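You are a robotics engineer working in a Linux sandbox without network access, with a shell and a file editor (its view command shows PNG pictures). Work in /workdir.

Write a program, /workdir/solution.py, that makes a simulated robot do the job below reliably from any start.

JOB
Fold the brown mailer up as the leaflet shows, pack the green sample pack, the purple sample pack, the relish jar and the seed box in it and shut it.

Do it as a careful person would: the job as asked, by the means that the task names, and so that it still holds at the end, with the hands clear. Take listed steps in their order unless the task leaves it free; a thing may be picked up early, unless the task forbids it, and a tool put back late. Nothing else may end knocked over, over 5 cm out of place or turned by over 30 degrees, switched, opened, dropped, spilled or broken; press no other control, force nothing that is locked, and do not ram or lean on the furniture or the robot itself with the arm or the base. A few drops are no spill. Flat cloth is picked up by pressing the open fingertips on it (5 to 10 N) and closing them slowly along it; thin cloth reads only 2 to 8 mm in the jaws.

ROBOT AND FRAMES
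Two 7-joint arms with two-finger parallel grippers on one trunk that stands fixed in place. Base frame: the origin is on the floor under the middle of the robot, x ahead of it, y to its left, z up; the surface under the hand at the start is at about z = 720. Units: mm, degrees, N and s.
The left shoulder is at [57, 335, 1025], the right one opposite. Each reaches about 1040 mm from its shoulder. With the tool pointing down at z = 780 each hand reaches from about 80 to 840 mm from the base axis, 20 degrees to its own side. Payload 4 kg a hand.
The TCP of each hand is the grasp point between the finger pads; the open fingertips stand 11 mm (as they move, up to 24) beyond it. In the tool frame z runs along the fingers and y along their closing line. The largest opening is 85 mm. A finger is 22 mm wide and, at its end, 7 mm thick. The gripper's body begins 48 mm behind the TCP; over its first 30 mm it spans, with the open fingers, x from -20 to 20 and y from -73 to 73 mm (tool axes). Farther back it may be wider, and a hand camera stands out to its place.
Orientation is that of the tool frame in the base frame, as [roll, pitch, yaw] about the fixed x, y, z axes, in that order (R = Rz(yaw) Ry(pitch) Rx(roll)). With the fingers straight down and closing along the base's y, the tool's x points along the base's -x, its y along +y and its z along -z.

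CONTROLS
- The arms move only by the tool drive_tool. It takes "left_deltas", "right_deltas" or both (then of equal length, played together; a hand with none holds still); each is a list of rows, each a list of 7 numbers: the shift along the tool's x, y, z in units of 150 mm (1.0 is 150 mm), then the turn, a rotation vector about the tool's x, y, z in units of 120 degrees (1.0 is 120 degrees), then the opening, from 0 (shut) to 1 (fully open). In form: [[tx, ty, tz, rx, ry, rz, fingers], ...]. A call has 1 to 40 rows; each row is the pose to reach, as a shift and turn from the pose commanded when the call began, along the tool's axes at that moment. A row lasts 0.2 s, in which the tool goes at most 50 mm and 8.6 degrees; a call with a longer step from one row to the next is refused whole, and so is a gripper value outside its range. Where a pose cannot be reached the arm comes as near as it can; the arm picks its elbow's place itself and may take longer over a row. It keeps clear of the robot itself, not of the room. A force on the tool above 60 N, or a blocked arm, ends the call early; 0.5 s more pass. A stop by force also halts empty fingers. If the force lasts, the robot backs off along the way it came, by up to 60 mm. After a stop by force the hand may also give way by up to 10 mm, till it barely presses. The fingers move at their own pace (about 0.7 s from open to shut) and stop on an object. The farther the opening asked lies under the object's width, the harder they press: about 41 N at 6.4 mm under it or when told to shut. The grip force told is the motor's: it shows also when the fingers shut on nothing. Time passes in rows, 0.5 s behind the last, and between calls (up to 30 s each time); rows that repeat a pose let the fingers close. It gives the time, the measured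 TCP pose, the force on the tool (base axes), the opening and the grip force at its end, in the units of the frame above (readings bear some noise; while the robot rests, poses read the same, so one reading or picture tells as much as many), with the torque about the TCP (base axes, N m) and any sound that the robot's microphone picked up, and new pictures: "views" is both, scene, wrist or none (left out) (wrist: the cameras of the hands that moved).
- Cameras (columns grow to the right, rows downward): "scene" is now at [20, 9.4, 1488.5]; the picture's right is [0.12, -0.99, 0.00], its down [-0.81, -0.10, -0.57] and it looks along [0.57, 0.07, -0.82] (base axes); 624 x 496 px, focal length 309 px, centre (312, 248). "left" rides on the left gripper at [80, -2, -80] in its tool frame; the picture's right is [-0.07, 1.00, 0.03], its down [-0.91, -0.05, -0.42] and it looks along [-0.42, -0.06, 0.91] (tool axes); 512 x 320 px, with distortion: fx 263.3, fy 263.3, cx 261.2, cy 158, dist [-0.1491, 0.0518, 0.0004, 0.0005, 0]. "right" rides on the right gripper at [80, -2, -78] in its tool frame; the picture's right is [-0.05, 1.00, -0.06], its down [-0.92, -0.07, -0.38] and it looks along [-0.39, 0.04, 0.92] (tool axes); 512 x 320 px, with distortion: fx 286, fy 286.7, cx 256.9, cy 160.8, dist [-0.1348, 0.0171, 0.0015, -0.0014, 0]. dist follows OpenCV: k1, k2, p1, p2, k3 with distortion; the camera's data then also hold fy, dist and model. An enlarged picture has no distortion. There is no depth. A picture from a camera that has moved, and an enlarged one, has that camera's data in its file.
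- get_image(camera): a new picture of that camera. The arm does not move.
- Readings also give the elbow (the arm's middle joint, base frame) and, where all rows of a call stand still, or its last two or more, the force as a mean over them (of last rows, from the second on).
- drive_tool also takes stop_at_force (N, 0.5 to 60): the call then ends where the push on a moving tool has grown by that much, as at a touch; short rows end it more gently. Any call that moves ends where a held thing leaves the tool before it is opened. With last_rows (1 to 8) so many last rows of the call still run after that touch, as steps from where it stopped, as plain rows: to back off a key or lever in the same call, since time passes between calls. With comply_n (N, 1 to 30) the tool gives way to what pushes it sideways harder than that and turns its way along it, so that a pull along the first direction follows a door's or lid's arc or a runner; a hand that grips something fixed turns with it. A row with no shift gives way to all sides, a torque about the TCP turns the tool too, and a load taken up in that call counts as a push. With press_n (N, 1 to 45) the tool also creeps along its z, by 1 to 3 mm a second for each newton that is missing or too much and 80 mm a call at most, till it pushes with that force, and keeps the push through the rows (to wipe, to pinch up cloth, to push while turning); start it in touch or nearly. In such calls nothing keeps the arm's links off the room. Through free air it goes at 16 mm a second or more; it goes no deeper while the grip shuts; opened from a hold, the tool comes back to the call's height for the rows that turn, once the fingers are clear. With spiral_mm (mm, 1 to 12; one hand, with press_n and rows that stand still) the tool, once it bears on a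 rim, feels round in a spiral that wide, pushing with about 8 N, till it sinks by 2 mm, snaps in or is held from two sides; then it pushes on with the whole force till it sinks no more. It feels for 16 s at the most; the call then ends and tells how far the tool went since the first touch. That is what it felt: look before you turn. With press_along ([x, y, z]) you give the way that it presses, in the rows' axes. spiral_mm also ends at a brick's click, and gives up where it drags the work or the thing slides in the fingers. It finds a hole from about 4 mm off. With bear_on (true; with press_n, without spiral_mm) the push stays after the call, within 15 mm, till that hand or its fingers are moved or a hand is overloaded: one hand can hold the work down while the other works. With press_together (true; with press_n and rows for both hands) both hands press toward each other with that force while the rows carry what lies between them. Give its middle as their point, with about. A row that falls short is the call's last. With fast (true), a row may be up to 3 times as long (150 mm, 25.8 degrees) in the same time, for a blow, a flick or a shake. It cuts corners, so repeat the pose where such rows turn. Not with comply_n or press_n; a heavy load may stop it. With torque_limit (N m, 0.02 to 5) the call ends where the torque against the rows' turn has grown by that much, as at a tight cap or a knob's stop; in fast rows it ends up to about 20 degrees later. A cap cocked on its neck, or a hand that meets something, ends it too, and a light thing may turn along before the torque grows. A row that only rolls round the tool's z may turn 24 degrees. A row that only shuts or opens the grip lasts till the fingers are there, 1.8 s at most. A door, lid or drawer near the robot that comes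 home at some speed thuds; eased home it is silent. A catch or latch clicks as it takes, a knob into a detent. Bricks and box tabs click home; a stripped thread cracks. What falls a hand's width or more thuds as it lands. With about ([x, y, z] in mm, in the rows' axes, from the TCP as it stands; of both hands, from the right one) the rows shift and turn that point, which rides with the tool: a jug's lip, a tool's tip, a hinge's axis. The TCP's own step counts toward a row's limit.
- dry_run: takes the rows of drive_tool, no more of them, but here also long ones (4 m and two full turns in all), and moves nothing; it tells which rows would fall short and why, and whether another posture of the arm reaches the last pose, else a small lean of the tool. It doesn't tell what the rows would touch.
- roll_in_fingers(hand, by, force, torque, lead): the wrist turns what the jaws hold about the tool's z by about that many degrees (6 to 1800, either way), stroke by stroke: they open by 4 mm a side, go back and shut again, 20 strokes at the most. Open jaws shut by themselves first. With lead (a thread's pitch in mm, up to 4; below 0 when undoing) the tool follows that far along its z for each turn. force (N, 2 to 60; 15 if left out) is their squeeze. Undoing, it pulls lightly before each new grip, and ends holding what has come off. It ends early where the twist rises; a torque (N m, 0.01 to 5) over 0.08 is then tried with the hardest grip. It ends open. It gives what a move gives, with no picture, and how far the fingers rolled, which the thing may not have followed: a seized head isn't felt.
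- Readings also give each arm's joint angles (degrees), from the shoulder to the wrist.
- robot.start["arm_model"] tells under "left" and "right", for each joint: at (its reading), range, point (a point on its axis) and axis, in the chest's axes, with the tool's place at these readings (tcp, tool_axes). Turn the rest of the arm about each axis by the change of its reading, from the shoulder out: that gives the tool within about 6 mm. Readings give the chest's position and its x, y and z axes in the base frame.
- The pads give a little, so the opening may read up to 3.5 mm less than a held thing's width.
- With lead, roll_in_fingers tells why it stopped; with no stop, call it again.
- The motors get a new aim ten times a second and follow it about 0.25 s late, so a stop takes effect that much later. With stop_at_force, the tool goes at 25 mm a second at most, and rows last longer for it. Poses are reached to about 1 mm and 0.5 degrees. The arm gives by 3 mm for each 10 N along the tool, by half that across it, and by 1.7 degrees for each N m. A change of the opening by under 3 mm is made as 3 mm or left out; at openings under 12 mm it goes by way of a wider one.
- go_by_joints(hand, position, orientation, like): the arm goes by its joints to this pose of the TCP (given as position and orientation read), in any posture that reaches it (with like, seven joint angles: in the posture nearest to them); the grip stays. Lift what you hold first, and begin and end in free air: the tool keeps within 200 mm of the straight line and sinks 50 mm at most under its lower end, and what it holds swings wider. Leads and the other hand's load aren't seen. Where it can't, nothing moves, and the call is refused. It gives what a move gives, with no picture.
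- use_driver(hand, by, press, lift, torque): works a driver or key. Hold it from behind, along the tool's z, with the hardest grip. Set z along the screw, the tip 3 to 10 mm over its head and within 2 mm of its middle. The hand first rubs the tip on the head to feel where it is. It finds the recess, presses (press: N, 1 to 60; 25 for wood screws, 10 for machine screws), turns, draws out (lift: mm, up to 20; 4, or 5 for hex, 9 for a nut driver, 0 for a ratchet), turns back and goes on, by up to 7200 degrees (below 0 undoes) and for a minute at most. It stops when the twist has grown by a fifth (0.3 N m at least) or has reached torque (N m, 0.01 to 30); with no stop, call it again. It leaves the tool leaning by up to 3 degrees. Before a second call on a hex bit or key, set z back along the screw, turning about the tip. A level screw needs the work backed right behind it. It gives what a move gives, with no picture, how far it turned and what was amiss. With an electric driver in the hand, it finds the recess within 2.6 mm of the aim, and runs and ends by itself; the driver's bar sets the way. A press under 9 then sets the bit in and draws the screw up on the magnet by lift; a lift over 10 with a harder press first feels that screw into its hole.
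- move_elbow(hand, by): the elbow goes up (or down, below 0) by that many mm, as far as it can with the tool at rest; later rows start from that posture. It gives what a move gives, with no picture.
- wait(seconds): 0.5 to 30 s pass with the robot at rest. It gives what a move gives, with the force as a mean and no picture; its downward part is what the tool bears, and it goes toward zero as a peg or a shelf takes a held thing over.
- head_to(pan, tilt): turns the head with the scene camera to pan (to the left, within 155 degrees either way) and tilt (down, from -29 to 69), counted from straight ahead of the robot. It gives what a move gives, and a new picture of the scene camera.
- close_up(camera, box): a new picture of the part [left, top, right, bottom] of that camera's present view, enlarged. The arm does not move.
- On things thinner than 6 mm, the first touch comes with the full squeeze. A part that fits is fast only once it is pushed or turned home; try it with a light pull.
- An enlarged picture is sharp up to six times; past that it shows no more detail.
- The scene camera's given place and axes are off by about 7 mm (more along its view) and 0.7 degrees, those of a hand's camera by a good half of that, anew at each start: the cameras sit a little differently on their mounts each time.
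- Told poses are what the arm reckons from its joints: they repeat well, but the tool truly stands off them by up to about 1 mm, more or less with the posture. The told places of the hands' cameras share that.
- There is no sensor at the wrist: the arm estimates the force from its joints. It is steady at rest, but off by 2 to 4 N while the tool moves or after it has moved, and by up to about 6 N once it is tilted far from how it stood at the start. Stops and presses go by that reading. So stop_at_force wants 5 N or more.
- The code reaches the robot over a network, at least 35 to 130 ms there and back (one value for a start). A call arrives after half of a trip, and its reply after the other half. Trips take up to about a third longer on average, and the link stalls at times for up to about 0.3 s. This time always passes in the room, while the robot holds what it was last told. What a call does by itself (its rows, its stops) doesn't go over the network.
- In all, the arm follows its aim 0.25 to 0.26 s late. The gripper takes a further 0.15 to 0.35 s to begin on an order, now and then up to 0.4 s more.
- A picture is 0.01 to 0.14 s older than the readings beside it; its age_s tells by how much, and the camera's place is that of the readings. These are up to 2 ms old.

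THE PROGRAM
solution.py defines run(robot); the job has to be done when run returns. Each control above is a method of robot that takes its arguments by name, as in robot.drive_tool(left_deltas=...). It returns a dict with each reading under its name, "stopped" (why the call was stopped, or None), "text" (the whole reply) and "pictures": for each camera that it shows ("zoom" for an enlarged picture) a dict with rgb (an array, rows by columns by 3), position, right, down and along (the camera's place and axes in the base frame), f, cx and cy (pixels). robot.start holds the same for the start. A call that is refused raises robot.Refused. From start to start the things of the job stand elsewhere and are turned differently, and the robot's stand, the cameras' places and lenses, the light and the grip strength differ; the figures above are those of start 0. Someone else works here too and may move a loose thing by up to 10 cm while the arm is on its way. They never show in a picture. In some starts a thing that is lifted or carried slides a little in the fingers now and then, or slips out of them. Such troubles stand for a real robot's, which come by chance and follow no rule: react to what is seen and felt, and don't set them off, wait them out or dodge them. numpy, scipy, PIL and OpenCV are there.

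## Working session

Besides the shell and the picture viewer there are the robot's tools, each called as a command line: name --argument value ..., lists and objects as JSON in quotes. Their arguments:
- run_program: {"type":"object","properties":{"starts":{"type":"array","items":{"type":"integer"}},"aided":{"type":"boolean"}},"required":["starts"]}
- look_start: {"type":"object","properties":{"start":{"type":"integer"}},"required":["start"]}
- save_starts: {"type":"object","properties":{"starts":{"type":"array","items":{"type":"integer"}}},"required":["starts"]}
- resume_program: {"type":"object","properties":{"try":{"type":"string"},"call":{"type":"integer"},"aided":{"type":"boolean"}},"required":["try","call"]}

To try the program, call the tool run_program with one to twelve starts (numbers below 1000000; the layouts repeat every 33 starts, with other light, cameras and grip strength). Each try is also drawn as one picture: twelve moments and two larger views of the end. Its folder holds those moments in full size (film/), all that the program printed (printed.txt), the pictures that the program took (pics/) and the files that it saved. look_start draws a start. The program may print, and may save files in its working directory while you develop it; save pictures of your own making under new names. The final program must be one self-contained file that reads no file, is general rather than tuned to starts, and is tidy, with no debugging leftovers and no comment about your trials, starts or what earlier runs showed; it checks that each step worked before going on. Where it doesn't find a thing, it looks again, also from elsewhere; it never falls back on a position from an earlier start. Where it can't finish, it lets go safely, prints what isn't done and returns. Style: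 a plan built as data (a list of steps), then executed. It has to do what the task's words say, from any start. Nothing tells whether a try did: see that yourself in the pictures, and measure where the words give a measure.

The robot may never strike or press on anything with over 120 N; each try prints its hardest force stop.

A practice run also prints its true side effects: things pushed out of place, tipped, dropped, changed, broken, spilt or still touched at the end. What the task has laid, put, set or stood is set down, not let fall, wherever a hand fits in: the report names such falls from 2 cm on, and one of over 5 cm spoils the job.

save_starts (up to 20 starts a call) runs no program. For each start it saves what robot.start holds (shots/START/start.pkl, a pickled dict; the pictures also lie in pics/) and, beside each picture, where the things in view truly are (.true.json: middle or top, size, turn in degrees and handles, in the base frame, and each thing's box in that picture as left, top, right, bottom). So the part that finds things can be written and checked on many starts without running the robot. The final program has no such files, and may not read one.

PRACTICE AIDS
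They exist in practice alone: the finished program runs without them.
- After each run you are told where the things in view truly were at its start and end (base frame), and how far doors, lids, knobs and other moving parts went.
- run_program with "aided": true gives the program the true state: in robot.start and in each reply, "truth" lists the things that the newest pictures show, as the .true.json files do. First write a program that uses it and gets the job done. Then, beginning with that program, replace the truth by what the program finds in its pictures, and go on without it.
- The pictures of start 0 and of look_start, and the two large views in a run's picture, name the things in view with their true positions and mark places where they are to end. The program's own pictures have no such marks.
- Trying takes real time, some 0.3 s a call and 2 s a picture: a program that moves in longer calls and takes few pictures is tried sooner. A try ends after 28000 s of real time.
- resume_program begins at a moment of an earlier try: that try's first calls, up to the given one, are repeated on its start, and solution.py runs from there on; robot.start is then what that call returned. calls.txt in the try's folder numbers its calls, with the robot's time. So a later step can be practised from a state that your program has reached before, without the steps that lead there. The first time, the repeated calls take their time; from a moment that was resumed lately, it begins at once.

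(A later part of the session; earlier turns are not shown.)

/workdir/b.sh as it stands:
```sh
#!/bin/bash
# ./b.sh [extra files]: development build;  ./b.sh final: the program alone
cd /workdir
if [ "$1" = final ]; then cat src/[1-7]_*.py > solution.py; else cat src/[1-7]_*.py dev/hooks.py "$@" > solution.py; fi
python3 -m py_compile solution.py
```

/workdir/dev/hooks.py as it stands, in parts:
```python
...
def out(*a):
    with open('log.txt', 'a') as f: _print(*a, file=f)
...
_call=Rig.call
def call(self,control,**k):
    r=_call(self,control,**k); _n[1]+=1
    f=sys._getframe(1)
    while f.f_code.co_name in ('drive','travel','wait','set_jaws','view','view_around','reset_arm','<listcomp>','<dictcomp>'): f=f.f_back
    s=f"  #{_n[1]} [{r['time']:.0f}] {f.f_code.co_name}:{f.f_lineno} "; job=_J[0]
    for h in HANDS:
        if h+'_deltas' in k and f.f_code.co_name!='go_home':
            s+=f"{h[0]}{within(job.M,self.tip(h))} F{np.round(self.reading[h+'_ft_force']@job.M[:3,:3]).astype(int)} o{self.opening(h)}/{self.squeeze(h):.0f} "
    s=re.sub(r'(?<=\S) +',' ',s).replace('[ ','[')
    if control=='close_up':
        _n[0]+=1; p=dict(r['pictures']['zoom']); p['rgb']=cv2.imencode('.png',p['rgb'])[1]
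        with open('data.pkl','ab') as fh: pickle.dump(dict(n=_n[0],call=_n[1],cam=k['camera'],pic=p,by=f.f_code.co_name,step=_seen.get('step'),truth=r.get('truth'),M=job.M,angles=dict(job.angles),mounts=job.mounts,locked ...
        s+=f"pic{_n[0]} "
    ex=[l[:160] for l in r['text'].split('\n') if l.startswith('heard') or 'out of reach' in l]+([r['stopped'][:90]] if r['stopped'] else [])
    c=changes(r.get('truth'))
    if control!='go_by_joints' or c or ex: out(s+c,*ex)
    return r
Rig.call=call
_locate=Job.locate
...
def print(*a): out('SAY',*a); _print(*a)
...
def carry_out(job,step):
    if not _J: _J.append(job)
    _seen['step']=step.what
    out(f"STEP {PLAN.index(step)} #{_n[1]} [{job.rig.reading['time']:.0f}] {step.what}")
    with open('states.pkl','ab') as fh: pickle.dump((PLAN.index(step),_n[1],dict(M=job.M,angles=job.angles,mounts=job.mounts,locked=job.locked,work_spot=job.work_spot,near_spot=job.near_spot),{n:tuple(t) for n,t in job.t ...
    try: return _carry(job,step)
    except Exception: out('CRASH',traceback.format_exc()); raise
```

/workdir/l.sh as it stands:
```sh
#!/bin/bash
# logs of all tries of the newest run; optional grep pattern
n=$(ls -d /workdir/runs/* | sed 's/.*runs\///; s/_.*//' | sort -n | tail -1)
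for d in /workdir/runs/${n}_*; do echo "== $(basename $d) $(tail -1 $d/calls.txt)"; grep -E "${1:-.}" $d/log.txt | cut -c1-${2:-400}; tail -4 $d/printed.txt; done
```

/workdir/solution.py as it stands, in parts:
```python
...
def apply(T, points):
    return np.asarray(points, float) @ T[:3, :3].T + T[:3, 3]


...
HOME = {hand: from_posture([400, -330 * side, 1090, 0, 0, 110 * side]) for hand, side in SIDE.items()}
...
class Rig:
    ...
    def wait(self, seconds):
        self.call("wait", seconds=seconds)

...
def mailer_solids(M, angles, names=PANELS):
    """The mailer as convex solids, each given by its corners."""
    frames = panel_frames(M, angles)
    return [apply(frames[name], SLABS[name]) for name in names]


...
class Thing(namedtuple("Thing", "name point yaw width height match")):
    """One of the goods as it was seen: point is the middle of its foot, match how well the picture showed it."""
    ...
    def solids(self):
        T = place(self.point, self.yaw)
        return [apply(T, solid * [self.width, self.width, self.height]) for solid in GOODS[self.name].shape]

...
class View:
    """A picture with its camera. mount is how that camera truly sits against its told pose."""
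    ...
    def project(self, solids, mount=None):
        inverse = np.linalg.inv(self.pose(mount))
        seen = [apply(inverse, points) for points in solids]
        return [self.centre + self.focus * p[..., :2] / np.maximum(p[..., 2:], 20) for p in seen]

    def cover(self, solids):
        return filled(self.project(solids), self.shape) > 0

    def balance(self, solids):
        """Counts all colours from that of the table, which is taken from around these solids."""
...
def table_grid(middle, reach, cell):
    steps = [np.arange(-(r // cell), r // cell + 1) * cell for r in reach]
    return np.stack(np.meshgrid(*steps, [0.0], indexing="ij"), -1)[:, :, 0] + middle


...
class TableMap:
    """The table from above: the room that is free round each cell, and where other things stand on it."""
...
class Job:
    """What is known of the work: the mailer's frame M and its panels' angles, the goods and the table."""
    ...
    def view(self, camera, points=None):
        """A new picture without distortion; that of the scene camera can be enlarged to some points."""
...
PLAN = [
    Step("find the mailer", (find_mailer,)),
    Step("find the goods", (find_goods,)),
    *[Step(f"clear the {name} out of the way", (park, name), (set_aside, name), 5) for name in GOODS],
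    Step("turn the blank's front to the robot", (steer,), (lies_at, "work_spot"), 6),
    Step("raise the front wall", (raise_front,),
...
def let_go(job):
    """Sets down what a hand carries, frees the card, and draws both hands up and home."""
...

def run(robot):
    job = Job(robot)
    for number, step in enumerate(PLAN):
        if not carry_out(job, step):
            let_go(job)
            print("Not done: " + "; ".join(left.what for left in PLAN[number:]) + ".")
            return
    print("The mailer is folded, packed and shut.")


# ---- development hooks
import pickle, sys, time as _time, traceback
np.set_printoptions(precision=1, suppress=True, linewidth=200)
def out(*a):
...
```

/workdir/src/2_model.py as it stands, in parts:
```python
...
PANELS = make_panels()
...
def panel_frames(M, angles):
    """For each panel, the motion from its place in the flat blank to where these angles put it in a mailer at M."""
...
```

run_program --starts '[2,9,20]' --aided true

```text
start 2: the program crashed; ended at 10 s after 5 calls; force stops 0; side effects: none; picture: runs/037_start2/film.png
truly, at the start (base frame, mm): brown mailer middle [462.0, -13.0, 722.0], turned -110.0 degrees; sample pack middle [705.0, -333.0, 738.0], turned -49.0 degrees; brown mailer inside top [466.0, -14.0, 723.0], turned -110.0 degrees; sample pack middle [737.0, 140.0, 738.0], turned -112.0 degrees; relish jar middle [702.0, 282.0, 738.0], turned -94.0 degrees; seed box middle [558.0, -293.0, 729.0], turned 107.0 degrees; brown mailer left inner wall middle [527.0, 168.0, 722.0], turned to 0.0 degrees (shut 90.0, open 0.0); brown mailer left wall top middle [516.0, 138.0, 722.0], turned to 0.0 degrees (shut 90.0, open 0.0); brown mailer left outer wall middle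 [505.0, 107.0, 722.0], turned to -0.0 degrees (shut 90.0, open 0.0); brown mailer left back ear middle [582.0, 72.0, 722.0], turned to 0.0 degrees (shut 90.0, open 0.0); brown mailer left front ear middle [423.0, 128.0, 722.0], turned to -0.0 degrees (shut 90.0, open 0.0); brown mailer left lid wing middle [659.0, 32.0, 722.0], turned to 0.0 degrees (shut 90.0, open 0.0); brown mailer right back ear middle [501.0, -154.0, 722.0], turned to 0.0 degrees (shut 90.0, open 0.0); brown mailer right lid wing middle [586.0, -172.0, 722.0], turned to 0.0 degrees (shut 90.0, open 0.0); brown mailer back wall middle [543.0, -42.0, 722.0], turned to -0.0 degrees (shut 90.0, open 0.0); brown mailer front wall middle [382.0, 16.0, 722.0], turned to 0.0 degrees (shut 90.0, open 0.0)
truly, at the end (base frame, mm): brown mailer middle [462.0, -13.0, 722.0], turned -110.0 degrees; sample pack middle [705.0, -333.0, 738.0], turned -49.0 degrees; brown mailer inside top [466.0, -14.0, 723.0], turned -110.0 degrees; sample pack middle [737.0, 140.0, 738.0], turned -112.0 degrees; relish jar middle [702.0, 282.0, 738.0], turned -94.0 degrees; seed box middle [558.0, -293.0, 729.0], turned 107.0 degrees; brown mailer right inner wall middle [397.0, -193.0, 722.0], turned to 0.0 degrees (shut 90.0, open 0.0); brown mailer right wall top middle [408.0, -163.0, 722.0], turned to 0.0 degrees (shut 90.0, open 0.0); brown mailer right outer wall middle [419.0, -133.0, 722.0], turned to -0.0 degrees (shut 90.0, open 0.0); brown mailer right back ear middle [501.0, -154.0, 722.0], turned to 0.0 degrees (shut 90.0, open 0.0); brown mailer left front ear middle [423.0, 128.0, 722.0], turned to -0.0 degrees (shut 90.0, open 0.0); brown mailer left inner wall middle [527.0, 168.0, 722.0], turned to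 0.0 degrees (shut 90.0, open 0.0); brown mailer left wall top middle [516.0, 138.0, 722.0], turned to 0.0 degrees (shut 90.0, open 0.0); brown mailer right front ear middle [342.0, -97.0, 722.0], turned to -0.0 degrees (shut 90.0, open 0.0); keeper bar middle [478.0, 562.0, 725.0], turned 12.0 degrees; brown mailer right lid wing middle [586.0, -172.0, 722.0], turned to 0.0 degrees (shut 90.0, open 0.0)
truly, parts that move: brown mailer left inner wall turns from 90 (shut) to 0 (open) degrees: 0 at the start, 0 to 0 on the way, 0 at the end; brown mailer left wall top turns from 90 (shut) to 0 (open) degrees: 0 at the start, 0 to 0 on the way, 0 at the end; brown mailer left outer wall turns from 90 (shut) to 0 (open) degrees: -0 at the start, -0 to -0 on the way, -0 at the end; brown mailer left back ear turns from 90 (shut) to 0 (open) degrees: 0 at the start, 0 to 0 on the way, 0 at the end; brown mailer left front ear turns from 90 (shut) to 0 (open) degrees: -0 at the start, -0 to -0 on the way, -0 at the end; brown mailer left lid wing turns from 90 (shut) to 0 (open) degrees: 0 at the start, 0 to 0 on the way, 0 at the end; brown mailer right back ear turns from 90 (shut) to 0 (open) degrees: 0 at the start, 0 to 0 on the way, 0 at the end; brown mailer right lid wing turns from 90 (shut) to 0 (open) degrees: 0 at the start, 0 to 0 on the way, 0 at the end
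Traceback (most recent call last):
  File "solution.py", line 1461, in run
    if not carry_out(job, step):
           ~~~~~~~~~^^^^^^^^^^^
  File "solution.py", line 1537, in carry_out
    try: return _carry(job,step)
                ~~~~~~^^^^^^^^^^
  File "solution.py", line 1440, in carry_out
    step.act[0](job, *step.act[1:])
    ~~~~~~~~~~~^^^^^^^^^^^^^^^^^^^^
  File "solution.py", line 742, in find_mailer
    job.seek_mailer()
    ~~~~~~~~~~~~~~~^^
  File "solution.py", line 677, in seek_mailer
    self.turn_head(pan)
    ~~~~~~~~~~~~~~^^^^^
  File "solution.py", line 672, in turn_head
    self.whole_scene = self.view("scene")
                       ~~~~~~~~~^^^^^^^^^
  File "solution.py", line 664, in view
    reply = self.rig.call("close_up", camera=camera, box=[int(side) for side in box])
  File "solution.py", line 1494, in call
    s=f"  #{_n[1]} [{r['time']:.0f}] {f.f_code.co_name}:{f.f_lineno} "; job=_J[0]
                     ~^^^^^^^^
KeyError: 'time'

start 9: the program crashed; ended at 20 s after 5 calls; force stops 0; side effects: none; picture: runs/037_start9/film.png
truly, at the start (base frame, mm): brown mailer middle [639.0, 253.0, 714.0], turned -156.0 degrees; sample pack middle [844.0, -130.0, 730.0], turned 79.0 degrees; brown mailer inside top [640.0, 250.0, 715.0], turned -156.0 degrees; sample pack middle [550.0, 449.0, 730.0], turned 108.0 degrees; relish jar middle [682.0, 469.0, 730.0], turned -56.0 degrees; seed box middle [592.0, -143.0, 722.0], turned 93.0 degrees; brown mailer front wall middle [604.0, 331.0, 714.0], turned to 0.0 degrees (shut 90.0, open 0.0); brown mailer left front ear middle [714.0, 379.0, 714.0], turned to -0.0 degrees (shut 90.0, open 0.0); brown mailer right front ear middle [495.0, 281.0, 714.0], turned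 to -0.0 degrees (shut 90.0, open 0.0); brown mailer right lid wing middle [609.0, 54.0, 714.0], turned to 0.0 degrees (shut 90.0, open 0.0); brown mailer right back ear middle [563.0, 128.0, 714.0], turned to 0.0 degrees (shut 90.0, open 0.0); spray bottle middle [375.0, 588.0, 847.0], turned -146.0 degrees; brown mailer right inner wall middle [464.0, 175.0, 714.0], turned to 0.0 degrees (shut 90.0, open 0.0); brown mailer left outer wall middle [755.0, 305.0, 714.0], turned to -0.0 degrees (shut 90.0, open 0.0); brown mailer right wall top middle [493.0, 188.0, 714.0], turned to 0.0 degrees (shut 90.0, open 0.0); brown mailer left wall top middle [785.0, 318.0, 714.0], turned to 0.0 degrees (shut 90.0, open 0.0)
truly, at the end (base frame, mm): brown mailer middle [639.0, 253.0, 714.0], turned -156.0 degrees; sample pack middle [844.0, -130.0, 730.0], turned 79.0 degrees; brown mailer inside top [640.0, 250.0, 715.0], turned -156.0 degrees; sample pack middle [550.0, 449.0, 730.0], turned 108.0 degrees; relish jar middle [682.0, 469.0, 730.0], turned -56.0 degrees; seed box middle [592.0, -143.0, 722.0], turned 93.0 degrees; spray bottle middle [375.0, 588.0, 847.0], turned -146.0 degrees; brown mailer right front ear middle [495.0, 281.0, 714.0], turned to -0.0 degrees (shut 90.0, open 0.0); brown mailer right inner wall middle [464.0, 175.0, 714.0], turned to 0.0 degrees (shut 90.0, open 0.0); brown mailer right wall top middle [493.0, 188.0, 714.0], turned to 0.0 degrees (shut 90.0, open 0.0); brown mailer right outer wall middle [522.0, 201.0, 714.0], turned to -0.0 degrees (shut 90.0, open 0.0); brown mailer front wall middle [604.0, 331.0, 714.0], turned to 0.0 degrees (shut 90.0, open 0.0)
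truly, parts that move: brown mailer front wall turns from 90 (shut) to 0 (open) degrees: 0 at the start, 0 to 0 on the way, 0 at the end; brown mailer left front ear turns from 90 (shut) to 0 (open) degrees: -0 at the start, -0 to -0 on the way, -0 at the end; brown mailer right front ear turns from 90 (shut) to 0 (open) degrees: -0 at the start, -0 to -0 on the way, -0 at the end; brown mailer right lid wing turns from 90 (shut) to 0 (open) degrees: 0 at the start, 0 to 0 on the way, 0 at the end; brown mailer right back ear turns from 90 (shut) to 0 (open) degrees: 0 at the start, 0 to 0 on the way, 0 at the end; brown mailer right inner wall turns from 90 (shut) to 0 (open) degrees: 0 at the start, 0 to 0 on the way, 0 at the end; brown mailer left outer wall turns from 90 (shut) to 0 (open) degrees: -0 at the start, -0 to -0 on the way, -0 at the end; brown mailer right wall top turns from 90 (shut) to 0 (open) degrees: 0 at the start, 0 to 0 on the way, 0 at the end
Traceback (most recent call last):
  File "solution.py", line 1461, in run
    if not carry_out(job, step):
           ~~~~~~~~~^^^^^^^^^^^
  File "solution.py", line 1537, in carry_out
    try: return _carry(job,step)
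                ~~~~~~^^^^^^^^^^
  File "solution.py", line 1440, in carry_out
    step.act[0](job, *step.act[1:])
    ~~~~~~~~~~~^^^^^^^^^^^^^^^^^^^^
  File "solution.py", line 742, in find_mailer
    job.seek_mailer()
    ~~~~~~~~~~~~~~~^^
  File "solution.py", line 677, in seek_mailer
    self.turn_head(pan)
    ~~~~~~~~~~~~~~^^^^^
  File "solution.py", line 672, in turn_head
    self.whole_scene = self.view("scene")
                       ~~~~~~~~~^^^^^^^^^
  File "solution.py", line 664, in view
    reply = self.rig.call("close_up", camera=camera, box=[int(side) for side in box])
  File "solution.py", line 1494, in call
    s=f"  #{_n[1]} [{r['time']:.0f}] {f.f_code.co_name}:{f.f_lineno} "; job=_J[0]
                     ~^^^^^^^^
KeyError: 'time'

start 20: the program crashed; ended at 19 s after 5 calls; force stops 0; side effects: none; picture: runs/037_start20/film.png
truly, at the start (base frame, mm): brown mailer middle [607.0, -96.0, 713.0], turned 139.0 degrees; sample pack middle [815.0, -278.0, 728.0], turned 85.0 degrees; brown mailer inside top [604.0, -99.0, 715.0], turned 139.0 degrees; sample pack middle [985.0, 118.0, 728.0], turned 90.0 degrees; relish jar middle [539.0, 169.0, 730.0], turned -149.0 degrees; seed box middle [719.0, -300.0, 721.0], turned -150.0 degrees; brown mailer left lid wing middle [578.0, -296.0, 713.0], turned to 0.0 degrees (shut 90.0, open 0.0); brown mailer tuck flap middle [444.0, -285.0, 713.0], turned to -0.0 degrees (shut 90.0, open 0.0); brown mailer lid middle [496.0, -224.0, 713.0], turned to -0.0 degrees (shut 90.0, open 0.0); brown mailer left back ear middle [643.0, -238.0, 713.0], turned to 0.0 degrees (shut 90.0, open 0.0); brown mailer right front ear middle [571.0, 46.0, 713.0], turned to -0.0 degrees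 (shut 90.0, open 0.0); brown mailer right inner wall middle [462.0, 29.0, 713.0], turned to 0.0 degrees (shut 90.0, open 0.0); brown mailer back wall middle [551.0, -161.0, 713.0], turned to -0.0 degrees (shut 90.0, open 0.0); brown mailer right wall top middle [486.0, 8.0, 713.0], turned to 0.0 degrees (shut 90.0, open 0.0); brown mailer right outer wall middle [510.0, -13.0, 713.0], turned to -0.0 degrees (shut 90.0, open 0.0); brown mailer left outer wall middle [703.0, -179.0, 713.0], turned to -0.0 degrees (shut 90.0, open 0.0)
truly, at the end (base frame, mm): brown mailer middle [607.0, -96.0, 713.0], turned 139.0 degrees; sample pack middle [815.0, -278.0, 728.0], turned 85.0 degrees; brown mailer inside top [604.0, -99.0, 715.0], turned 139.0 degrees; sample pack middle [985.0, 118.0, 728.0], turned 90.0 degrees; relish jar middle [539.0, 169.0, 730.0], turned -149.0 degrees; seed box middle [719.0, -300.0, 721.0], turned -150.0 degrees; brown mailer tuck flap middle [444.0, -285.0, 713.0], turned to -0.0 degrees (shut 90.0, open 0.0); brown mailer lid middle [496.0, -224.0, 713.0], turned to -0.0 degrees (shut 90.0, open 0.0); brown mailer right lid wing middle [414.0, -154.0, 713.0], turned to 0.0 degrees (shut 90.0, open 0.0); brown mailer left lid wing middle [578.0, -296.0, 713.0], turned to 0.0 degrees (shut 90.0, open 0.0); brown mailer back wall middle [551.0, -161.0, 713.0], turned to -0.0 degrees (shut 90.0, open 0.0); keeper bar middle [604.0, 469.0, 717.0], turned 41.0 degrees
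truly, parts that move: brown mailer left lid wing turns from 90 (shut) to 0 (open) degrees: 0 at the start, 0 to 0 on the way, 0 at the end; brown mailer tuck flap turns from 90 (shut) to 0 (open) degrees: -0 at the start, -0 to -0 on the way, -0 at the end; brown mailer lid turns from 90 (shut) to 0 (open) degrees: -0 at the start, -0 to -0 on the way, -0 at the end; brown mailer left back ear turns from 90 (shut) to 0 (open) degrees: 0 at the start, 0 to 0 on the way, 0 at the end; brown mailer right front ear turns from 90 (shut) to 0 (open) degrees: -0 at the start, -0 to -0 on the way, -0 at the end; brown mailer right inner wall turns from 90 (shut) to 0 (open) degrees: 0 at the start, 0 to 0 on the way, 0 at the end; brown mailer back wall turns from 90 (shut) to 0 (open) degrees: -0 at the start, -0 to -0 on the way, -0 at the end; brown mailer right wall top turns from 90 (shut) to 0 (open) degrees: 0 at the start, 0 to 0 on the way, 0 at the end
Traceback (most recent call last):
  File "solution.py", line 1461, in run
    if not carry_out(job, step):
           ~~~~~~~~~^^^^^^^^^^^
  File "solution.py", line 1537, in carry_out
    try: return _carry(job,step)
                ~~~~~~^^^^^^^^^^
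  File "solution.py", line 1440, in carry_out
    step.act[0](job, *step.act[1:])
    ~~~~~~~~~~~^^^^^^^^^^^^^^^^^^^^
  File "solution.py", line 742, in find_mailer
    job.seek_mailer()
    ~~~~~~~~~~~~~~~^^
  File "solution.py", line 677, in seek_mailer
    self.turn_head(pan)
    ~~~~~~~~~~~~~~^^^^^
  File "solution.py", line 672, in turn_head
    self.whole_scene = self.view("scene")
                       ~~~~~~~~~^^^^^^^^^
  File "solution.py", line 664, in view
    reply = self.rig.call("close_up", camera=camera, box=[int(side) for side in box])
  File "solution.py", line 1494, in call
    s=f"  #{_n[1]} [{r['time']:.0f}] {f.f_code.co_name}:{f.f_lineno} "; job=_J[0]
                     ~^^^^^^^^
KeyError: 'time'
```

```bash
cd /workdir && ./l.sh "^(STEP|SAY|CRASH| LOC| PICK|[A-Z].*Error|  File)" 200
```

```text
== 037_start2 5 10.3 s close_up
STEP 0 #0 [0] find the mailer
CRASH Traceback (most recent call last):
  File "solution.py", line 1537, in carry_out
  File "solution.py", line 1440, in carry_out
  File "solution.py", line 742, in find_mailer
  File "solution.py", line 677, in seek_mailer
  File "solution.py", line 672, in turn_head
  File "solution.py", line 664, in view
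  File "solution.py", line 1494, in call
KeyError: 'time'
  File "solution.py", line 1494, in call
    s=f"  #{_n[1]} [{r['time']:.0f}] {f.f_code.co_name}:{f.f_lineno} "; job=_J[0]
                     ~^^^^^^^^
KeyError: 'time'
== 037_start20 5 19.0 s close_up
STEP 0 #0 [0] find the mailer
CRASH Traceback (most recent call last):
  File "solution.py", line 1537, in carry_out
  File "solution.py", line 1440, in carry_out
  File "solution.py", line 742, in find_mailer
  File "solution.py", line 677, in seek_mailer
  File "solution.py", line 672, in turn_head
  File "solution.py", line 664, in view
  File "solution.py", line 1494, in call
KeyError: 'time'
  File "solution.py", line 1494, in call
    s=f"  #{_n[1]} [{r['time']:.0f}] {f.f_code.co_name}:{f.f_lineno} "; job=_J[0]
                     ~^^^^^^^^
KeyError: 'time'
== 037_start9 5 20.2 s close_up
STEP 0 #0 [0] find the mailer
CRASH Traceback (most recent call last):
  File "solution.py", line 1537, in carry_out
  File "solution.py", line 1440, in carry_out
  File "solution.py", line 742, in find_mailer
  File "solution.py", line 677, in seek_mailer
  File "solution.py", line 672, in turn_head
  File "solution.py", line 664, in view
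  File "solution.py", line 1494, in call
KeyError: 'time'
  File "solution.py", line 1494, in call
    s=f"  #{_n[1]} [{r['time']:.0f}] {f.f_code.co_name}:{f.f_lineno} "; job=_J[0]
                     ~^^^^^^^^
KeyError: 'time'
```

```bash
cd /workdir && python3 - <<'E'
s=open('dev/hooks.py').read()
s=s.replace("[{r['time']:.0f}]","[{self.reading['time']:.0f}]")
s=s.replace('''    r=_call(self,control,**k); _n[1]+=1
    f=sys._getframe(1)
''','''    r=_call(self,control,**k); _n[1]+=1
    try: _log(self,control,k,r)
    except Exception: out('HOOK',traceback.format_exc()[-200:])
    return r
def _log(self,control,k,r):
    f=sys._getframe(2)
''')
s=s.replace('''    if control!='go_by_joints' or c or ex: out(s+c,*ex)
    return r
''','''    if control!='go_by_joints' or c or ex: out(s+c,*ex)
''')
open('dev/hooks.py','w').write(s)
E
./b.sh; python3 - <<'E'
import pickle
D=pickle.load(open('/workdir/runs/035_start9/data.pkl','rb'))
print([ (e['tag'],len(e['truth'])) for e in D]); print(D[3]['truth'][1]); print([t for t in D[2]['truth'] if 'moves' in t][0])
E
grep -n "truth" dev/survey_x.py | head -5; grep -n "truth" dev/core.py | head
```

```text
[('base', 12), ('all', 12), ('blank', 12), ('item0', 12), ('item1', 12), ('item2', 12), ('item3', 12), ('cal0', 16), ('cal0', 16), ('cal1', 16), ('cal1', 16), ('near0', 16), ('held0', 16), ('near1', 16), ('held1', 16), ('near2', 16), ('held2', 16), ('near3', 16), ('held3', 16)]
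{'name': 'sample pack', 'centre': [844.0, -130.0, 730.0], 'size': [34.0, 68.0, 35.0], 'yaw': 79.0, 'tilt': 0, 'foot_top_z': [712.0, 748.0]}
{'name': 'brown mailer right front ear', 'centre': [495.0, 281.0, 714.0], 'handles': [[479.0, 270.0, 714.0]], 'moves': 'turns', 'axis': [-0.41, 0.91, 0.0], 'pivot': [517.0, 293.0, 714.0], 'now': -0.0, 'shut_open': [90.0, 0.0]}
20:        D.append(dict(tag=tag, cam=cam, pic=r['pictures']['zoom'], truth=r.get('truth'), poses={h: rig.pose(h) for h in HANDS}, table=job.table))
30:    D.append(dict(tag='base', cam='scene', pic=p, truth=rig.reading['truth']))
31:    things = [t for t in rig.reading['truth'] if t['name'] in ('sample pack', 'relish jar', 'seed box')]
75:        n = min([x for x in rig.reading['truth'] if x['name'] == t['name']], key=lambda x: np.linalg.norm(np.subtract(x['centre'], t['centre'])))
```

run_program --starts '[2]' --aided true

```text
start 2: the program ran to its end; ended at 944 s after 468 calls; force stops 0; side effects: none; picture: runs/038_start2/film.png
truly, at the start (base frame, mm): brown mailer middle [462.0, -13.0, 722.0], turned -110.0 degrees; sample pack middle [705.0, -333.0, 738.0], turned -49.0 degrees; brown mailer inside top [466.0, -14.0, 723.0], turned -110.0 degrees; sample pack middle [737.0, 140.0, 738.0], turned -112.0 degrees; relish jar middle [702.0, 282.0, 738.0], turned -94.0 degrees; seed box middle [558.0, -293.0, 729.0], turned 107.0 degrees; brown mailer left inner wall middle [527.0, 168.0, 722.0], turned to 0.0 degrees (shut 90.0, open 0.0); brown mailer left wall top middle [516.0, 138.0, 722.0], turned to 0.0 degrees (shut 90.0, open 0.0); brown mailer left outer wall middle [505.0, 107.0, 722.0], turned to -0.0 degrees (shut 90.0, open 0.0); brown mailer left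 back ear middle [582.0, 72.0, 722.0], turned to 0.0 degrees (shut 90.0, open 0.0); brown mailer left front ear middle [423.0, 128.0, 722.0], turned to -0.0 degrees (shut 90.0, open 0.0); brown mailer left lid wing middle [659.0, 32.0, 722.0], turned to 0.0 degrees (shut 90.0, open 0.0); brown mailer right back ear middle [501.0, -154.0, 722.0], turned to 0.0 degrees (shut 90.0, open 0.0); brown mailer right lid wing middle [586.0, -172.0, 722.0], turned to 0.0 degrees (shut 90.0, open 0.0); brown mailer back wall middle [543.0, -42.0, 722.0], turned to -0.0 degrees (shut 90.0, open 0.0); brown mailer front wall middle [382.0, 16.0, 722.0], turned to 0.0 degrees (shut 90.0, open 0.0)
truly, at the end (base frame, mm): brown mailer middle [489.0, -47.0, 722.0], turned -91.0 degrees; sample pack middle [505.0, 10.0, 741.0], turned -91.0 degrees; brown mailer inside top [493.0, -47.0, 723.0], turned -91.0 degrees; sample pack middle [750.0, 155.0, 738.0], turned -180.0 degrees; relish jar middle [702.0, 282.0, 738.0], turned -94.0 degrees; seed box middle [555.0, -354.0, 729.0], turned 90.0 degrees; brown mailer right lid wing middle [542.0, -156.0, 836.0], turned to 4.8 degrees (shut 90.0, open 0.0); brown mailer tuck flap middle [532.0, -47.0, 912.0], turned to 30.4 degrees (shut 90.0, open 0.0); brown mailer right wall top middle [488.0, -142.0, 780.0], turned to 92.9 degrees (shut 90.0, open 0.0); brown mailer right outer wall middle [488.0, -145.0, 751.0], turned to 89.5 degrees (shut 90.0, open 0.0); brown mailer left lid wing middle [547.0, 61.0, 836.0], turned to 0.7 degrees (shut 90.0, open 0.0); brown mailer right inner wall middle [488.0, -138.0, 751.0], turned to 86.4 degrees (shut 90.0, open 0.0); brown mailer right back ear middle [519.0, -142.0, 750.0], turned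 to 89.5 degrees (shut 90.0, open 0.0); brown mailer lid middle [545.0, -47.0, 835.0], turned to 1.1 degrees (shut 90.0, open 0.0); brown mailer left wall top middle [490.0, 49.0, 780.0], turned to 92.8 degrees (shut 90.0, open 0.0); keeper bar middle [478.0, 562.0, 725.0], turned 12.0 degrees
truly, parts that move: brown mailer left inner wall turns from 90 (shut) to 0 (open) degrees: 0 at the start, 0 to 108.4 on the way, 86.5 at the end; brown mailer left wall top turns from 90 (shut) to 0 (open) degrees: 0 at the start, 0 to 92.8 on the way, 92.8 at the end; brown mailer left outer wall turns from 90 (shut) to 0 (open) degrees: -0 at the start, -0.1 to 91.3 on the way, 89.5 at the end; brown mailer left back ear turns from 90 (shut) to 0 (open) degrees: 0 at the start, -32 to 157.8 on the way, 89.5 at the end; brown mailer left front ear turns from 90 (shut) to 0 (open) degrees: -0 at the start, -61.8 to 172 on the way, 89.5 at the end; brown mailer left lid wing turns from 90 (shut) to 0 (open) degrees: 0 at the start, 0 to 10.1 on the way, 0.7 at the end; brown mailer right back ear turns from 90 (shut) to 0 (open) degrees: 0 at the start, -32 to 157.7 on the way, 89.5 at the end; brown mailer right lid wing turns from 90 (shut) to 0 (open) degrees: 0 at the start, 0 to 11.7 on the way, 4.8 at the end
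Trying to fold the left ears in: go_by_joints was refused: it found no way there; nothing moved
After trying to pack the green sample pack: the green sample pack is not in sight
Trying to pack the green sample pack: the green sample pack is not in sight
After trying to pack the green sample pack: the green sample pack is not in sight
Trying to pack the green sample pack: the green sample pack is not in sight
After trying to pack the green sample pack: the green sample pack is not in sight
Trying to pack the green sample pack: the green sample pack is not in sight
After trying to pack the green sample pack: the green sample pack is not in sight
Trying to pack the green sample pack: the green sample pack is not in sight
After trying to pack the green sample pack: the green sample pack is not in sight
Not done: pack the green sample pack; pack the purple sample pack; pack the relish jar; pack the seed box; fold the left wing of the lid; fold the right wing of the lid; tuck the flap in and shut the lid.
```

```bash
cd /workdir && ./l.sh "^(STEP|SAY|HOOK| LOC| PICK)" 200
```

```text
== 038_start2 467 943.8 s go_by_joints
STEP 0 #0 [0] find the mailer
STEP 1 #19 [38] find the goods
STEP 2 #21 [38] clear the green sample pack out of the way
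 PICK gree right 270 0 0 False
STEP 3 #34 [58] clear the purple sample pack out of the way
 PICK purp left 270 -15 0 False
STEP 4 #47 [78] clear the relish jar out of the way
STEP 5 #48 [78] clear the seed box out of the way
 PICK seed right 0 0 0 False
STEP 6 #61 [96] turn the blank's front to the robot
 LOC [-0.5 -0.7  0. ] edge0.93
STEP 7 #68 [109] raise the front wall
 LOC [-0.1 -1.   0.3] edge0.93 fW=4(5) LfE=-3(0) RfE=0(0)
 LOC [-0.6 -0.3 -0.3] edge0.95 fW=91(92) LfE=-33(-33) RfE=-33(-33)
STEP 8 #98 [191] draw the blank near
 LOC [ 0.3 -0.2 -0. ] edge0.95
STEP 9 #108 [208] crease the tuck flap
 LOC [ 0.1 -0.6  0. ] edge0.95 tuck=28(30)
STEP 10 #119 [233] raise the back wall
 LOC [-0.5 -0.1  0. ] edge0.95 bW=89(88) LbE=-14(-13) RbE=-14(-13)
STEP 11 #133 [283] slide the mailer back
 LOC [-0.6 -0.3 -0. ] edge0.95
STEP 12 #143 [298] fold the left ears in
SAY Trying to fold the left ears in: go_by_joints was refused: it found no way there; nothing moved
 LOC [-0.2 -0.4 -0.4] edge0.95 LbE=82(81) LfE=90(90) bW=75(74) fW=89(90)
STEP 13 #165 [358] fold the right ears in
 LOC [ 0.  -0.9 -0.5] edge0.91 RbE=102(81) RfE=93(92) bW=76(76) fW=89(90)
STEP 14 #181 [398] raise the left side wall
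 LOC [-0.5 -0.9  0.5] edge0.93 LoW=42(40) LiW=30(31) bW=76(76)
STEP 15 #199 [434] raise the right side wall
 LOC [ 0.1 -0.7  0.3] edge0.95 RoW=43(40) RiW=29(31) bW=76(76)
STEP 16 #217 [470] roll the left inner wall in
 LOC [-0.1 -0.6  0.1] edge0.93 LoW=91(90)
STEP 17 #252 [537] roll the right inner wall in
 LOC [-0.3 -1.5  0.3] edge0.99 RoW=91(90)
STEP 18 #286 [605] pack the green sample pack
 PICK gree right 270 18 0 True
 LOC [-0.  -0.2  0.1] edge0.99
SAY After trying to pack the green sample pack: the green sample pack is not in sight
SAY Trying to pack the green sample pack: the green sample pack is not in sight
 LOC [-0.  -0.2  0.1] edge0.99
SAY After trying to pack the green sample pack: the green sample pack is not in sight
SAY Trying to pack the green sample pack: the green sample pack is not in sight
 LOC [-0.  -0.3  0.1] edge0.99
SAY After trying to pack the green sample pack: the green sample pack is not in sight
SAY Trying to pack the green sample pack: the green sample pack is not in sight
 LOC [-0.1 -0.3  0.1] edge0.99
SAY After trying to pack the green sample pack: the green sample pack is not in sight
SAY Trying to pack the green sample pack: the green sample pack is not in sight
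 LOC [-0.1 -0.2  0.1] edge0.99
SAY After trying to pack the green sample pack: the green sample pack is not in sight
SAY Not done: pack the green sample pack; pack the purple sample pack; pack the relish jar; pack the seed box; fold the left wing of the lid; fold the right wing of the lid; tuck the flap in and shut 
After trying to pack the green sample pack: the green sample pack is not in sight
Trying to pack the green sample pack: the green sample pack is not in sight
After trying to pack the green sample pack: the green sample pack is not in sight
Not done: pack the green sample pack; pack the purple sample pack; pack the relish jar; pack the seed box; fold the left wing of the lid; fold the right wing of the lid; tuck the flap in and shut the lid.
```

```bash
cd /workdir && L=runs/038_start2/log.txt; sed -n '/^STEP 7 /,/^STEP 8 /p' $L | grep -E "pry" | cut -c1-190; sed -n '/^STEP 12 /,/^STEP 13 /p' $L | tail -12 | cut -c1-160; sed -n '/^STEP 18 /,/^SAY/p' $L | head -30| cut -c1-200; cat > dev/pics.py <<'E'
"""python3 dev/pics.py RUN cols width n1 n2 ... -> /tmp/m.png"""
import sys,pickle,cv2,numpy as np,glob
def load(run):
    D={}
    with open(glob.glob(f'/workdir/runs/{run}')[0]+'/data.pkl','rb') as f:
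        while True:
            try: e=pickle.load(f)
            except EOFError: return D
            e['pic']['rgb']=cv2.imdecode(e['pic']['rgb'],1); D[e['n']]=e
def sheet(ims,cols,W):
    H=max(int(W*i.shape[0]/i.shape[1]) for i in ims)
    ims=[cv2.resize(i,(W,int(W*i.shape[0]/i.shape[1])),interpolation=cv2.INTER_AREA) for i in ims]; ims=[np.pad(i,((0,H-len(i)),(0,0),(0,0))) for i in ims]
    while len(ims)%cols: ims.append(ims[0]*0)
    cv2.imwrite('/tmp/m.png',np.vstack([np.hstack(ims[i:i+cols]) for i in range(0,len(ims),cols)])[...,::-1])
if __name__=='__main__':
    D=load(sys.argv[1]); sheet([D[int(n)]['pic']['rgb'] for n in sys.argv[4:]],int(sys.argv[2]),int(sys.argv[3]))
E
```

```text
  #70 [116] pry:910 r[44.9 -134.2 10.2] F[-2 1 1] o0.0/28 
  #71 [117] pry:911 l[16.5 26.3 3.5] F[-5 -3 33] o0.0/26 r[45.2 -132.2 0.4] F[1 -2 7] o0.0/27 M=477,-51,722y-92t0
  #72 [119] pry:912 l[15.8 28. 3.8] F[-3 14 27] o0.0/28 r[44.3 -119.7 0.6] F[-1 -20 13] o0.0/24 M=480,-51,722y-91t0
  #73 [124] pry:913 r[44.9 -91.7 40.5] F[-2 -1 0] o0.0/28 M=478,-52,722y-91t0 fW=3
  #74 [125] pry:914 l[17.5 25.8 3.8] F[-6 -4 31] o0.0/27 r[45. -137.7 37. ] F[-2 0 2] o0.0/27 M=479,-52,722y-91t0
  #85 [158] pry:910 r[45.6 -134. 10. ] F[-1 0 2] o0.0/28 
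  #86 [159] pry:911 l[16.7 26.5 3.7] F[-6 -5 32] o0.0/27 r[45.5 -131.7 0.2] F[-1 -1 6] o0.0/28 M=481,-52,722y-91t0
  #87 [161] pry:912 l[16. 27.4 3.8] F[-3 13 27] o0.0/27 r[44.3 -121.6 0.6] F[1 -25 14] o0.0/24 M=483,-52,722y-90t0
  #88 [165] pry:913 r[45. -94.2 41.4] F[-1 -7 2] o0.0/24 M=485,-52,722y-89t0 fW=56
  #89 [166] pry:914 l[15.7 28. 3.6] F[-6 -1 31] o0.0/27 r[45.4 -136.4 37.5] F[-2 -1 2] o0.0/27 fW=25
  #155 [333] front_wall_held:872 r[42.6 -106.5 130.1] F[0 -1 0] o25.9/0 
  #156 [336] go_home:255 
SAY Trying to fold the left ears in: go_by_joints was refused: it found no way there; nothing moved
  #157 [338] let_go:1429 l[-380.6 -85.4 415.6] F[1 1 -3] o0.0/27 
  #158 [338] let_go:1430 l[-380.4 -85.6 415.5] F[1 1 -3] o0.0/27 
  #159 [340] let_go:1428 r[279.2 -85.2 346.7] F[-2 0 1] o32.0/0 
  #160 [341] let_go:1429 r[279.3 -84.7 416.8] F[-1 -1 0] o32.0/0 
  #161 [342] let_go:1430 r[279.5 -84.7 416.3] F[-1 -1 0] o32.0/0 
  #162 [343] go_home:255 
  #165 [358] locate:689 pic26 
 LOC [-0.2 -0.4 -0.4] edge0.95 LbE=82(81) LfE=90(90) bW=75(74) fW=89(90)
STEP 13 #165 [358] fold the right ears in
STEP 18 #286 [605] pack the green sample pack
  #287 [605] lookouts:712 pic32 
 SEE gree s [ 690.  -310.5] y-0 w33.7 m0.77 err[-1.   0.5] y-0 w-1.3
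 PICK gree right 270 18 0 True
  #288 [611] pick:1239 r[285.6 205.4 103.8] F[-1 -1 0] o85.1/0 
  #289 [611] pick:1240 pic33 
 SEE gree r [ 690.7 -310.8] y0 w34.9 m0.79 err[-0.3  0.2] y0 w-0.1
  #290 [613] pick:1245 r[271.4 206.2 62.9] F[-2 1 0] o53.1/0 
  #291 [615] pick:1246 r[259.2 205.9 24.4] F[-2 -1 1] o53.1/0 
  #292 [616] pick:1249 r[258.6 205.9 22.2] F[-1 -1 2] o33.6/4 
  #293 [618] pick:1249 r[258.7 205.9 22.2] F[-1 -1 2] o32.6/15 
  #294 [627] set_down:1285 r[120.3 -49.4 89.8] F[0 -2 1] o32.6/15 sam[436,-168,805]y-113t5
  #295 [629] set_down:1285 r[-52.5 -12.7 89.3] F[-1 -2 0] o32.6/15 sam[474,4,804]y-91t5
  #296 [634] set_down:1289 r[-58.2 17.2 25.5] F[-1 -1 2] o32.6/15 M=489,-48,722y-91t0 sam[505,9,741]y-91t0
  #297 [635] set_down:1294 r[-57.7 16.7 25.1] F[-1 0 1] o38.7/0 M=489,-47,722y-91t0 sam[505,10,741]y-91t0
  #298 [637] set_down:1296 r[-57.4 -29.7 168. ] F[0 -2 0] o39.0/0 
  #299 [639] go_home:255 
  #301 [640] locate:689 pic34 
 LOC [-0.  -0.2  0.1] edge0.99
  #302 [640] lookouts:712 pic35 
 SEE gree s [504.2   9.5] y89 w33.8 m0.38 err[-0.8 -0.5] y0 w-1.2
  #303 [640] lookouts:715 pic36 
 SEE gree s [506.6  10.8] y89 w33.9 m0.36 err[1.6 0.8] y0 w-1.1
  #304 [645] lookouts:718 l[-221.4 227.1 311. ] F[0 0 -2] o85.1/0 
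  #305 [645] lookouts:719 pic37 
  #306 [649] go_home:255 
 SEE gree l [1000.  371.] y0 w36.0 m0.15 err[250. 216.] y0 w1.0
  #308 [654] lookouts:718 l[-216.9 -12.8 310. ] F[-1 0 1] o85.1/0 
  #309 [654] lookouts:719 pic38 
  #310 [658] go_home:255 
```

```bash
cd /workdir; python3 dev/pics.py 038_start2 2 600 27 35; grep -n -B1 -A6 "pry" runs/034_start2/log.txt | head -30 | cut -c1-200; grep -n -A22 "^def pry" runs/034_start2/solution.py; grep -n "pry(" runs/034_start2/solution.py
```

```text
grep: runs/034_start2/log.txt: No such file or directory
grep: runs/034_start2/solution.py: No such file or directory
grep: runs/034_start2/solution.py: No such file or directory
```

View /tmp/m.png

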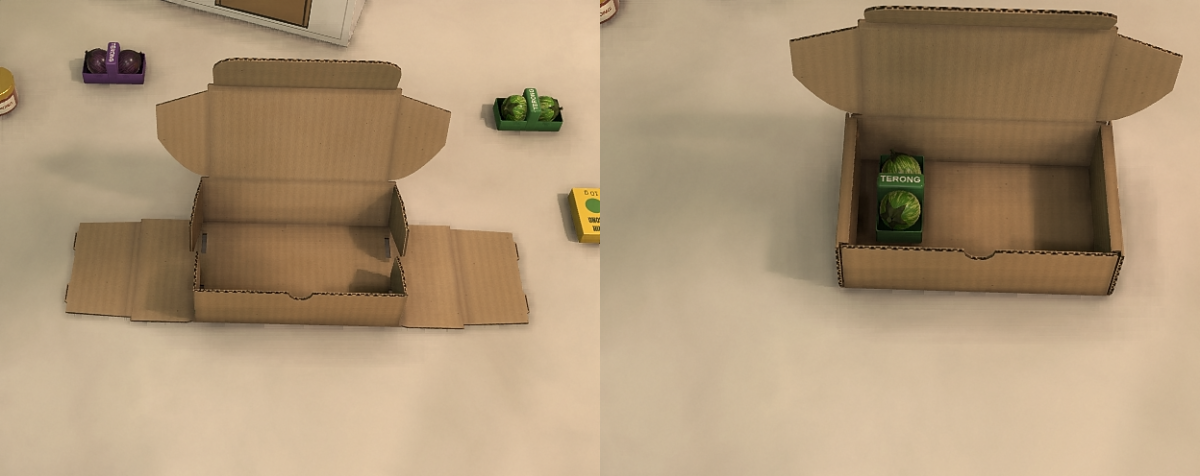

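```bash
cd /workdir && cat > dev/res.py <<'E'
"""python3 dev/res.py RUN STEP [LAST]: development build that begins at that step; prints the call to resume from"""
import sys,pickle,zlib,base64,os
run,step=sys.argv[1],int(sys.argv[2]); last=sys.argv[3] if len(sys.argv)>3 else '98'
with open(f'/workdir/runs/{run}/states.pkl','rb') as f:
    while True:
        e=pickle.load(f)
        if e[0]==step: break
blob=base64.b85encode(zlib.compress(pickle.dumps(e)))
open('/tmp/res.py','w').write(f'''
def run(robot):
    e=pickle.loads(__import__('zlib').decompress(__import__('base64').b85decode({blob!r})))
    class R:
        start={{**robot.wait(seconds=0.5),'pictures':{{c:{{'rgb':np.zeros(s)}} for c,s in dict(scene=(496,624,3),left=(320,512,3),right=(320,512,3)).items()}}}}
        def __getattr__(s,k): return getattr(robot,k)
    job=Job(R()); _J.append(job); _n[1]=e[1]+1; job.__dict__.update(e[2]); job.things={{n:Thing(*t) for n,t in e[3].items()}}
    job.map=TableMap.__new__(TableMap); job.map.grid=table_grid((620,0,job.table),(440,640),5.0); job.map.room=e[4]['room'].astype(float); job.map.clutter=e[4]['clutter'].astype(float)
    job.rig.aim=dict(HOME); job.whole_scene=job.view('scene')
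    first=[s.what for s in PLAN].index(e[5]) if len(e)>5 else e[0]
    for step in PLAN[first:{last}+1]:
        if not carry_out(job,step): let_go(job); print('STOPPED at',step.what); return
''')
os.system('cd /workdir; ./b.sh /tmp/res.py '+' '.join(sys.argv[4:])); print('resume',run,'call',e[1])
E
sed -i "s/clutter=job.map.clutter.astype('i2'))),fh)/clutter=job.map.clutter.astype('i2')),step.what),fh)/; s/job.map.room.astype('u1').clip(0,120)/job.map.room.clip(0,120).astype('u1')/" dev/hooks.py
cat > /tmp/a.py <<'E'
import sys; sys.path.insert(0,'/workdir/dev')
from pics import *; from off import *
D=load('038_start2'); ims=[]
for n in (34,):
    e=D[n]; v=S.View(e['pic'],e['cam'],e['mounts'][e['cam']]).balance(S.mailer_solids(e['M'],e['angles']))
    for k,(a,b) in dict(dark=(0,2),yellow=(-.5,1.5),gold=(-.5,1.5),green=(-1,1)).items():
        ims.append(cv2.applyColorMap((np.clip((getattr(v,k)-a)/(b-a),0,1)*255).astype('u1'),cv2.COLORMAP_TURBO)[...,::-1])
    for nm,p in dict(floor=(0,20,3),floorR=(80,30,3),corner=(86,52,4),back=(0,55,30),inR=(89,20,30),inL=(-89,20,30),gap=(-82,20,3),lid=(0,56,110),front=(0,-58,30)).items():
        u,w=v.project([S.apply(e['M'],p)])[0].astype(int); print(nm,*[f"{k} {getattr(v,k)[w,u]:.2f}" for k in ('dark','yellow','gold','green')])
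    for nm,t in e['things'].items():
        c=v.cover(S.Thing(*t).solids())
        if c.any(): print(nm,*[f"{k} {np.percentile(getattr(v,k)[c],(15,50,85)).round(2).tolist()}" for k in ('dark','yellow','gold','green')])
sheet(ims,4,380)
E
./b.sh final; python3 /tmp/a.py; L=runs/034_start101; grep -n "pry" $L/log.txt | head -8 | cut -c1-200; grep -A20 "^def pry" $L/solution.py; grep -n "pry(" $L/solution.py
```

```text
floor dark 0.47 yellow 0.29 gold 0.21 green -0.16
floorR dark 1.26 yellow 0.23 gold 0.18 green -0.10
corner dark 1.66 yellow 0.20 gold 0.15 green -0.11
back dark 0.58 yellow 0.25 gold 0.19 green -0.11
inR dark 1.25 yellow 0.29 gold 0.26 green -0.06
inL dark 1.82 yellow 0.28 gold 0.21 green -0.15
gap dark 1.71 yellow 0.21 gold 0.14 green -0.14
lid dark 0.53 yellow 0.24 gold 0.19 green -0.09
front dark 0.57 yellow 0.32 gold 0.25 green -0.15
green sample pack dark [0.85, 1.35, 1.93] yellow [0.17, 0.29, 0.59] gold [0.26, 0.43, 0.72] green [0.12, 0.27, 0.41]
purple sample pack dark [0.56, 1.06, 1.42] yellow [-0.41, -0.19, -0.04] gold [-0.56, -0.32, -0.08] green [-0.32, -0.26, -0.06]
relish jar dark [0.5, 0.59, 0.61] yellow [0.49, 0.7, 0.72] gold [0.41, 0.65, 0.66] green [-0.17, -0.11, -0.09]
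seed box dark [0.18, 0.44, 0.96] yellow [0.52, 0.78, 0.93] gold [0.57, 0.75, 0.86] green [-0.12, -0.1, -0.02]
def pry(job, hand, hinge, outward, length, hold, roll, press, top=45, keep=False):
    rig, other = job.rig, OTHER[hand]
    hinge, outward = np.array([*hinge, 0.0]), np.array([*outward, 0.0])

    def edge(angle, radius, offset=(0, 0, 0)):
        return job.at(hand, hinge + radius * (cos(angle) * outward + sin(angle) * Z) + offset, (0, 0), roll, push=-outward)

    job.locate()
    rig.travel({other: job.hold_path(other, *hold),
                hand: [edge(0, length + 10, 80 * Z), edge(0, length + 10, 10 * Z)]}, jaws={hand: 0, other: 0})
    rig.drive({other: [job.hold_pose(other, 42)], hand: [edge(0, length + 7, -2.5 * Z)]}, step=8)
    rig.drive({other: [job.hold_pose(other, 42, outward[:2] * [-1, 1] * press * 0.6)], hand: [edge(0, length - press, -2.5 * Z)]}, step=4)
    job.log('push')
    rig.drive({hand: [edge(a, length, -outward * press) for a in range(0, top + 1, 3)]})
    job.log('lifted', [hand])
    rig.drive({other: [job.hold_pose(other, 42)], hand: [edge(top - 5, length + 6), edge(top - 15, length + 20)]}, step=15)
    if not keep:
        job.unhold(other)
    job.log('pried', [])


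387:def pry(job, hand, hinge, outward, length, hold, roll, press, top=45, keep=False):
660:    pry(job, 'right', (45, -56.5), (0, -1), 57.5, ((-15, 25), (33, 0), 180), 180, 17, keep=True)
664:    pry(job, 'right', (45, 224.2), (0, 1), 51.3, ((-40, 135), (35, 0), 170), 0, 15, 54)
```

```bash
cd /workdir && cat > /tmp/a.py <<'E'
import sys; sys.path.insert(0,'/workdir/dev')
from pics import *; from off import *
D=load('038_start2'); e=D[27]; A=dict(D[28]['angles']); A.update({'left outer wall':0,'left inner wall':0}); M=D[28]['M']
v=S.View(e['pic'],e['cam'],e['mounts'][e['cam']]).balance(S.mailer_solids(M,A)); im=cv2.resize(e['pic']['rgb'],None,fx=4,fy=4,interpolation=2); im2=im.copy()
for a,c in ((81,(0,255,0)),(102,(255,0,0))):
    P=v.project([S.apply(S.panel_frames(M,{**A,'right back ear':a})['right back ear'],[(*p,1.5) for p in S.PANELS['right back ear'].cut])])[0]
    cv2.polylines(im2,[np.round(P*4+1.5).astype('i4')],0,c)
cut=cv2.resize(np.dstack([v.cut*255]*3).astype('u1'),None,fx=4,fy=4)
sheet([i[680:1140,1500:1850] for i in (im,im2,cut)],3,350)
E
python3 /tmp/a.py
```

```text
(no output)
```

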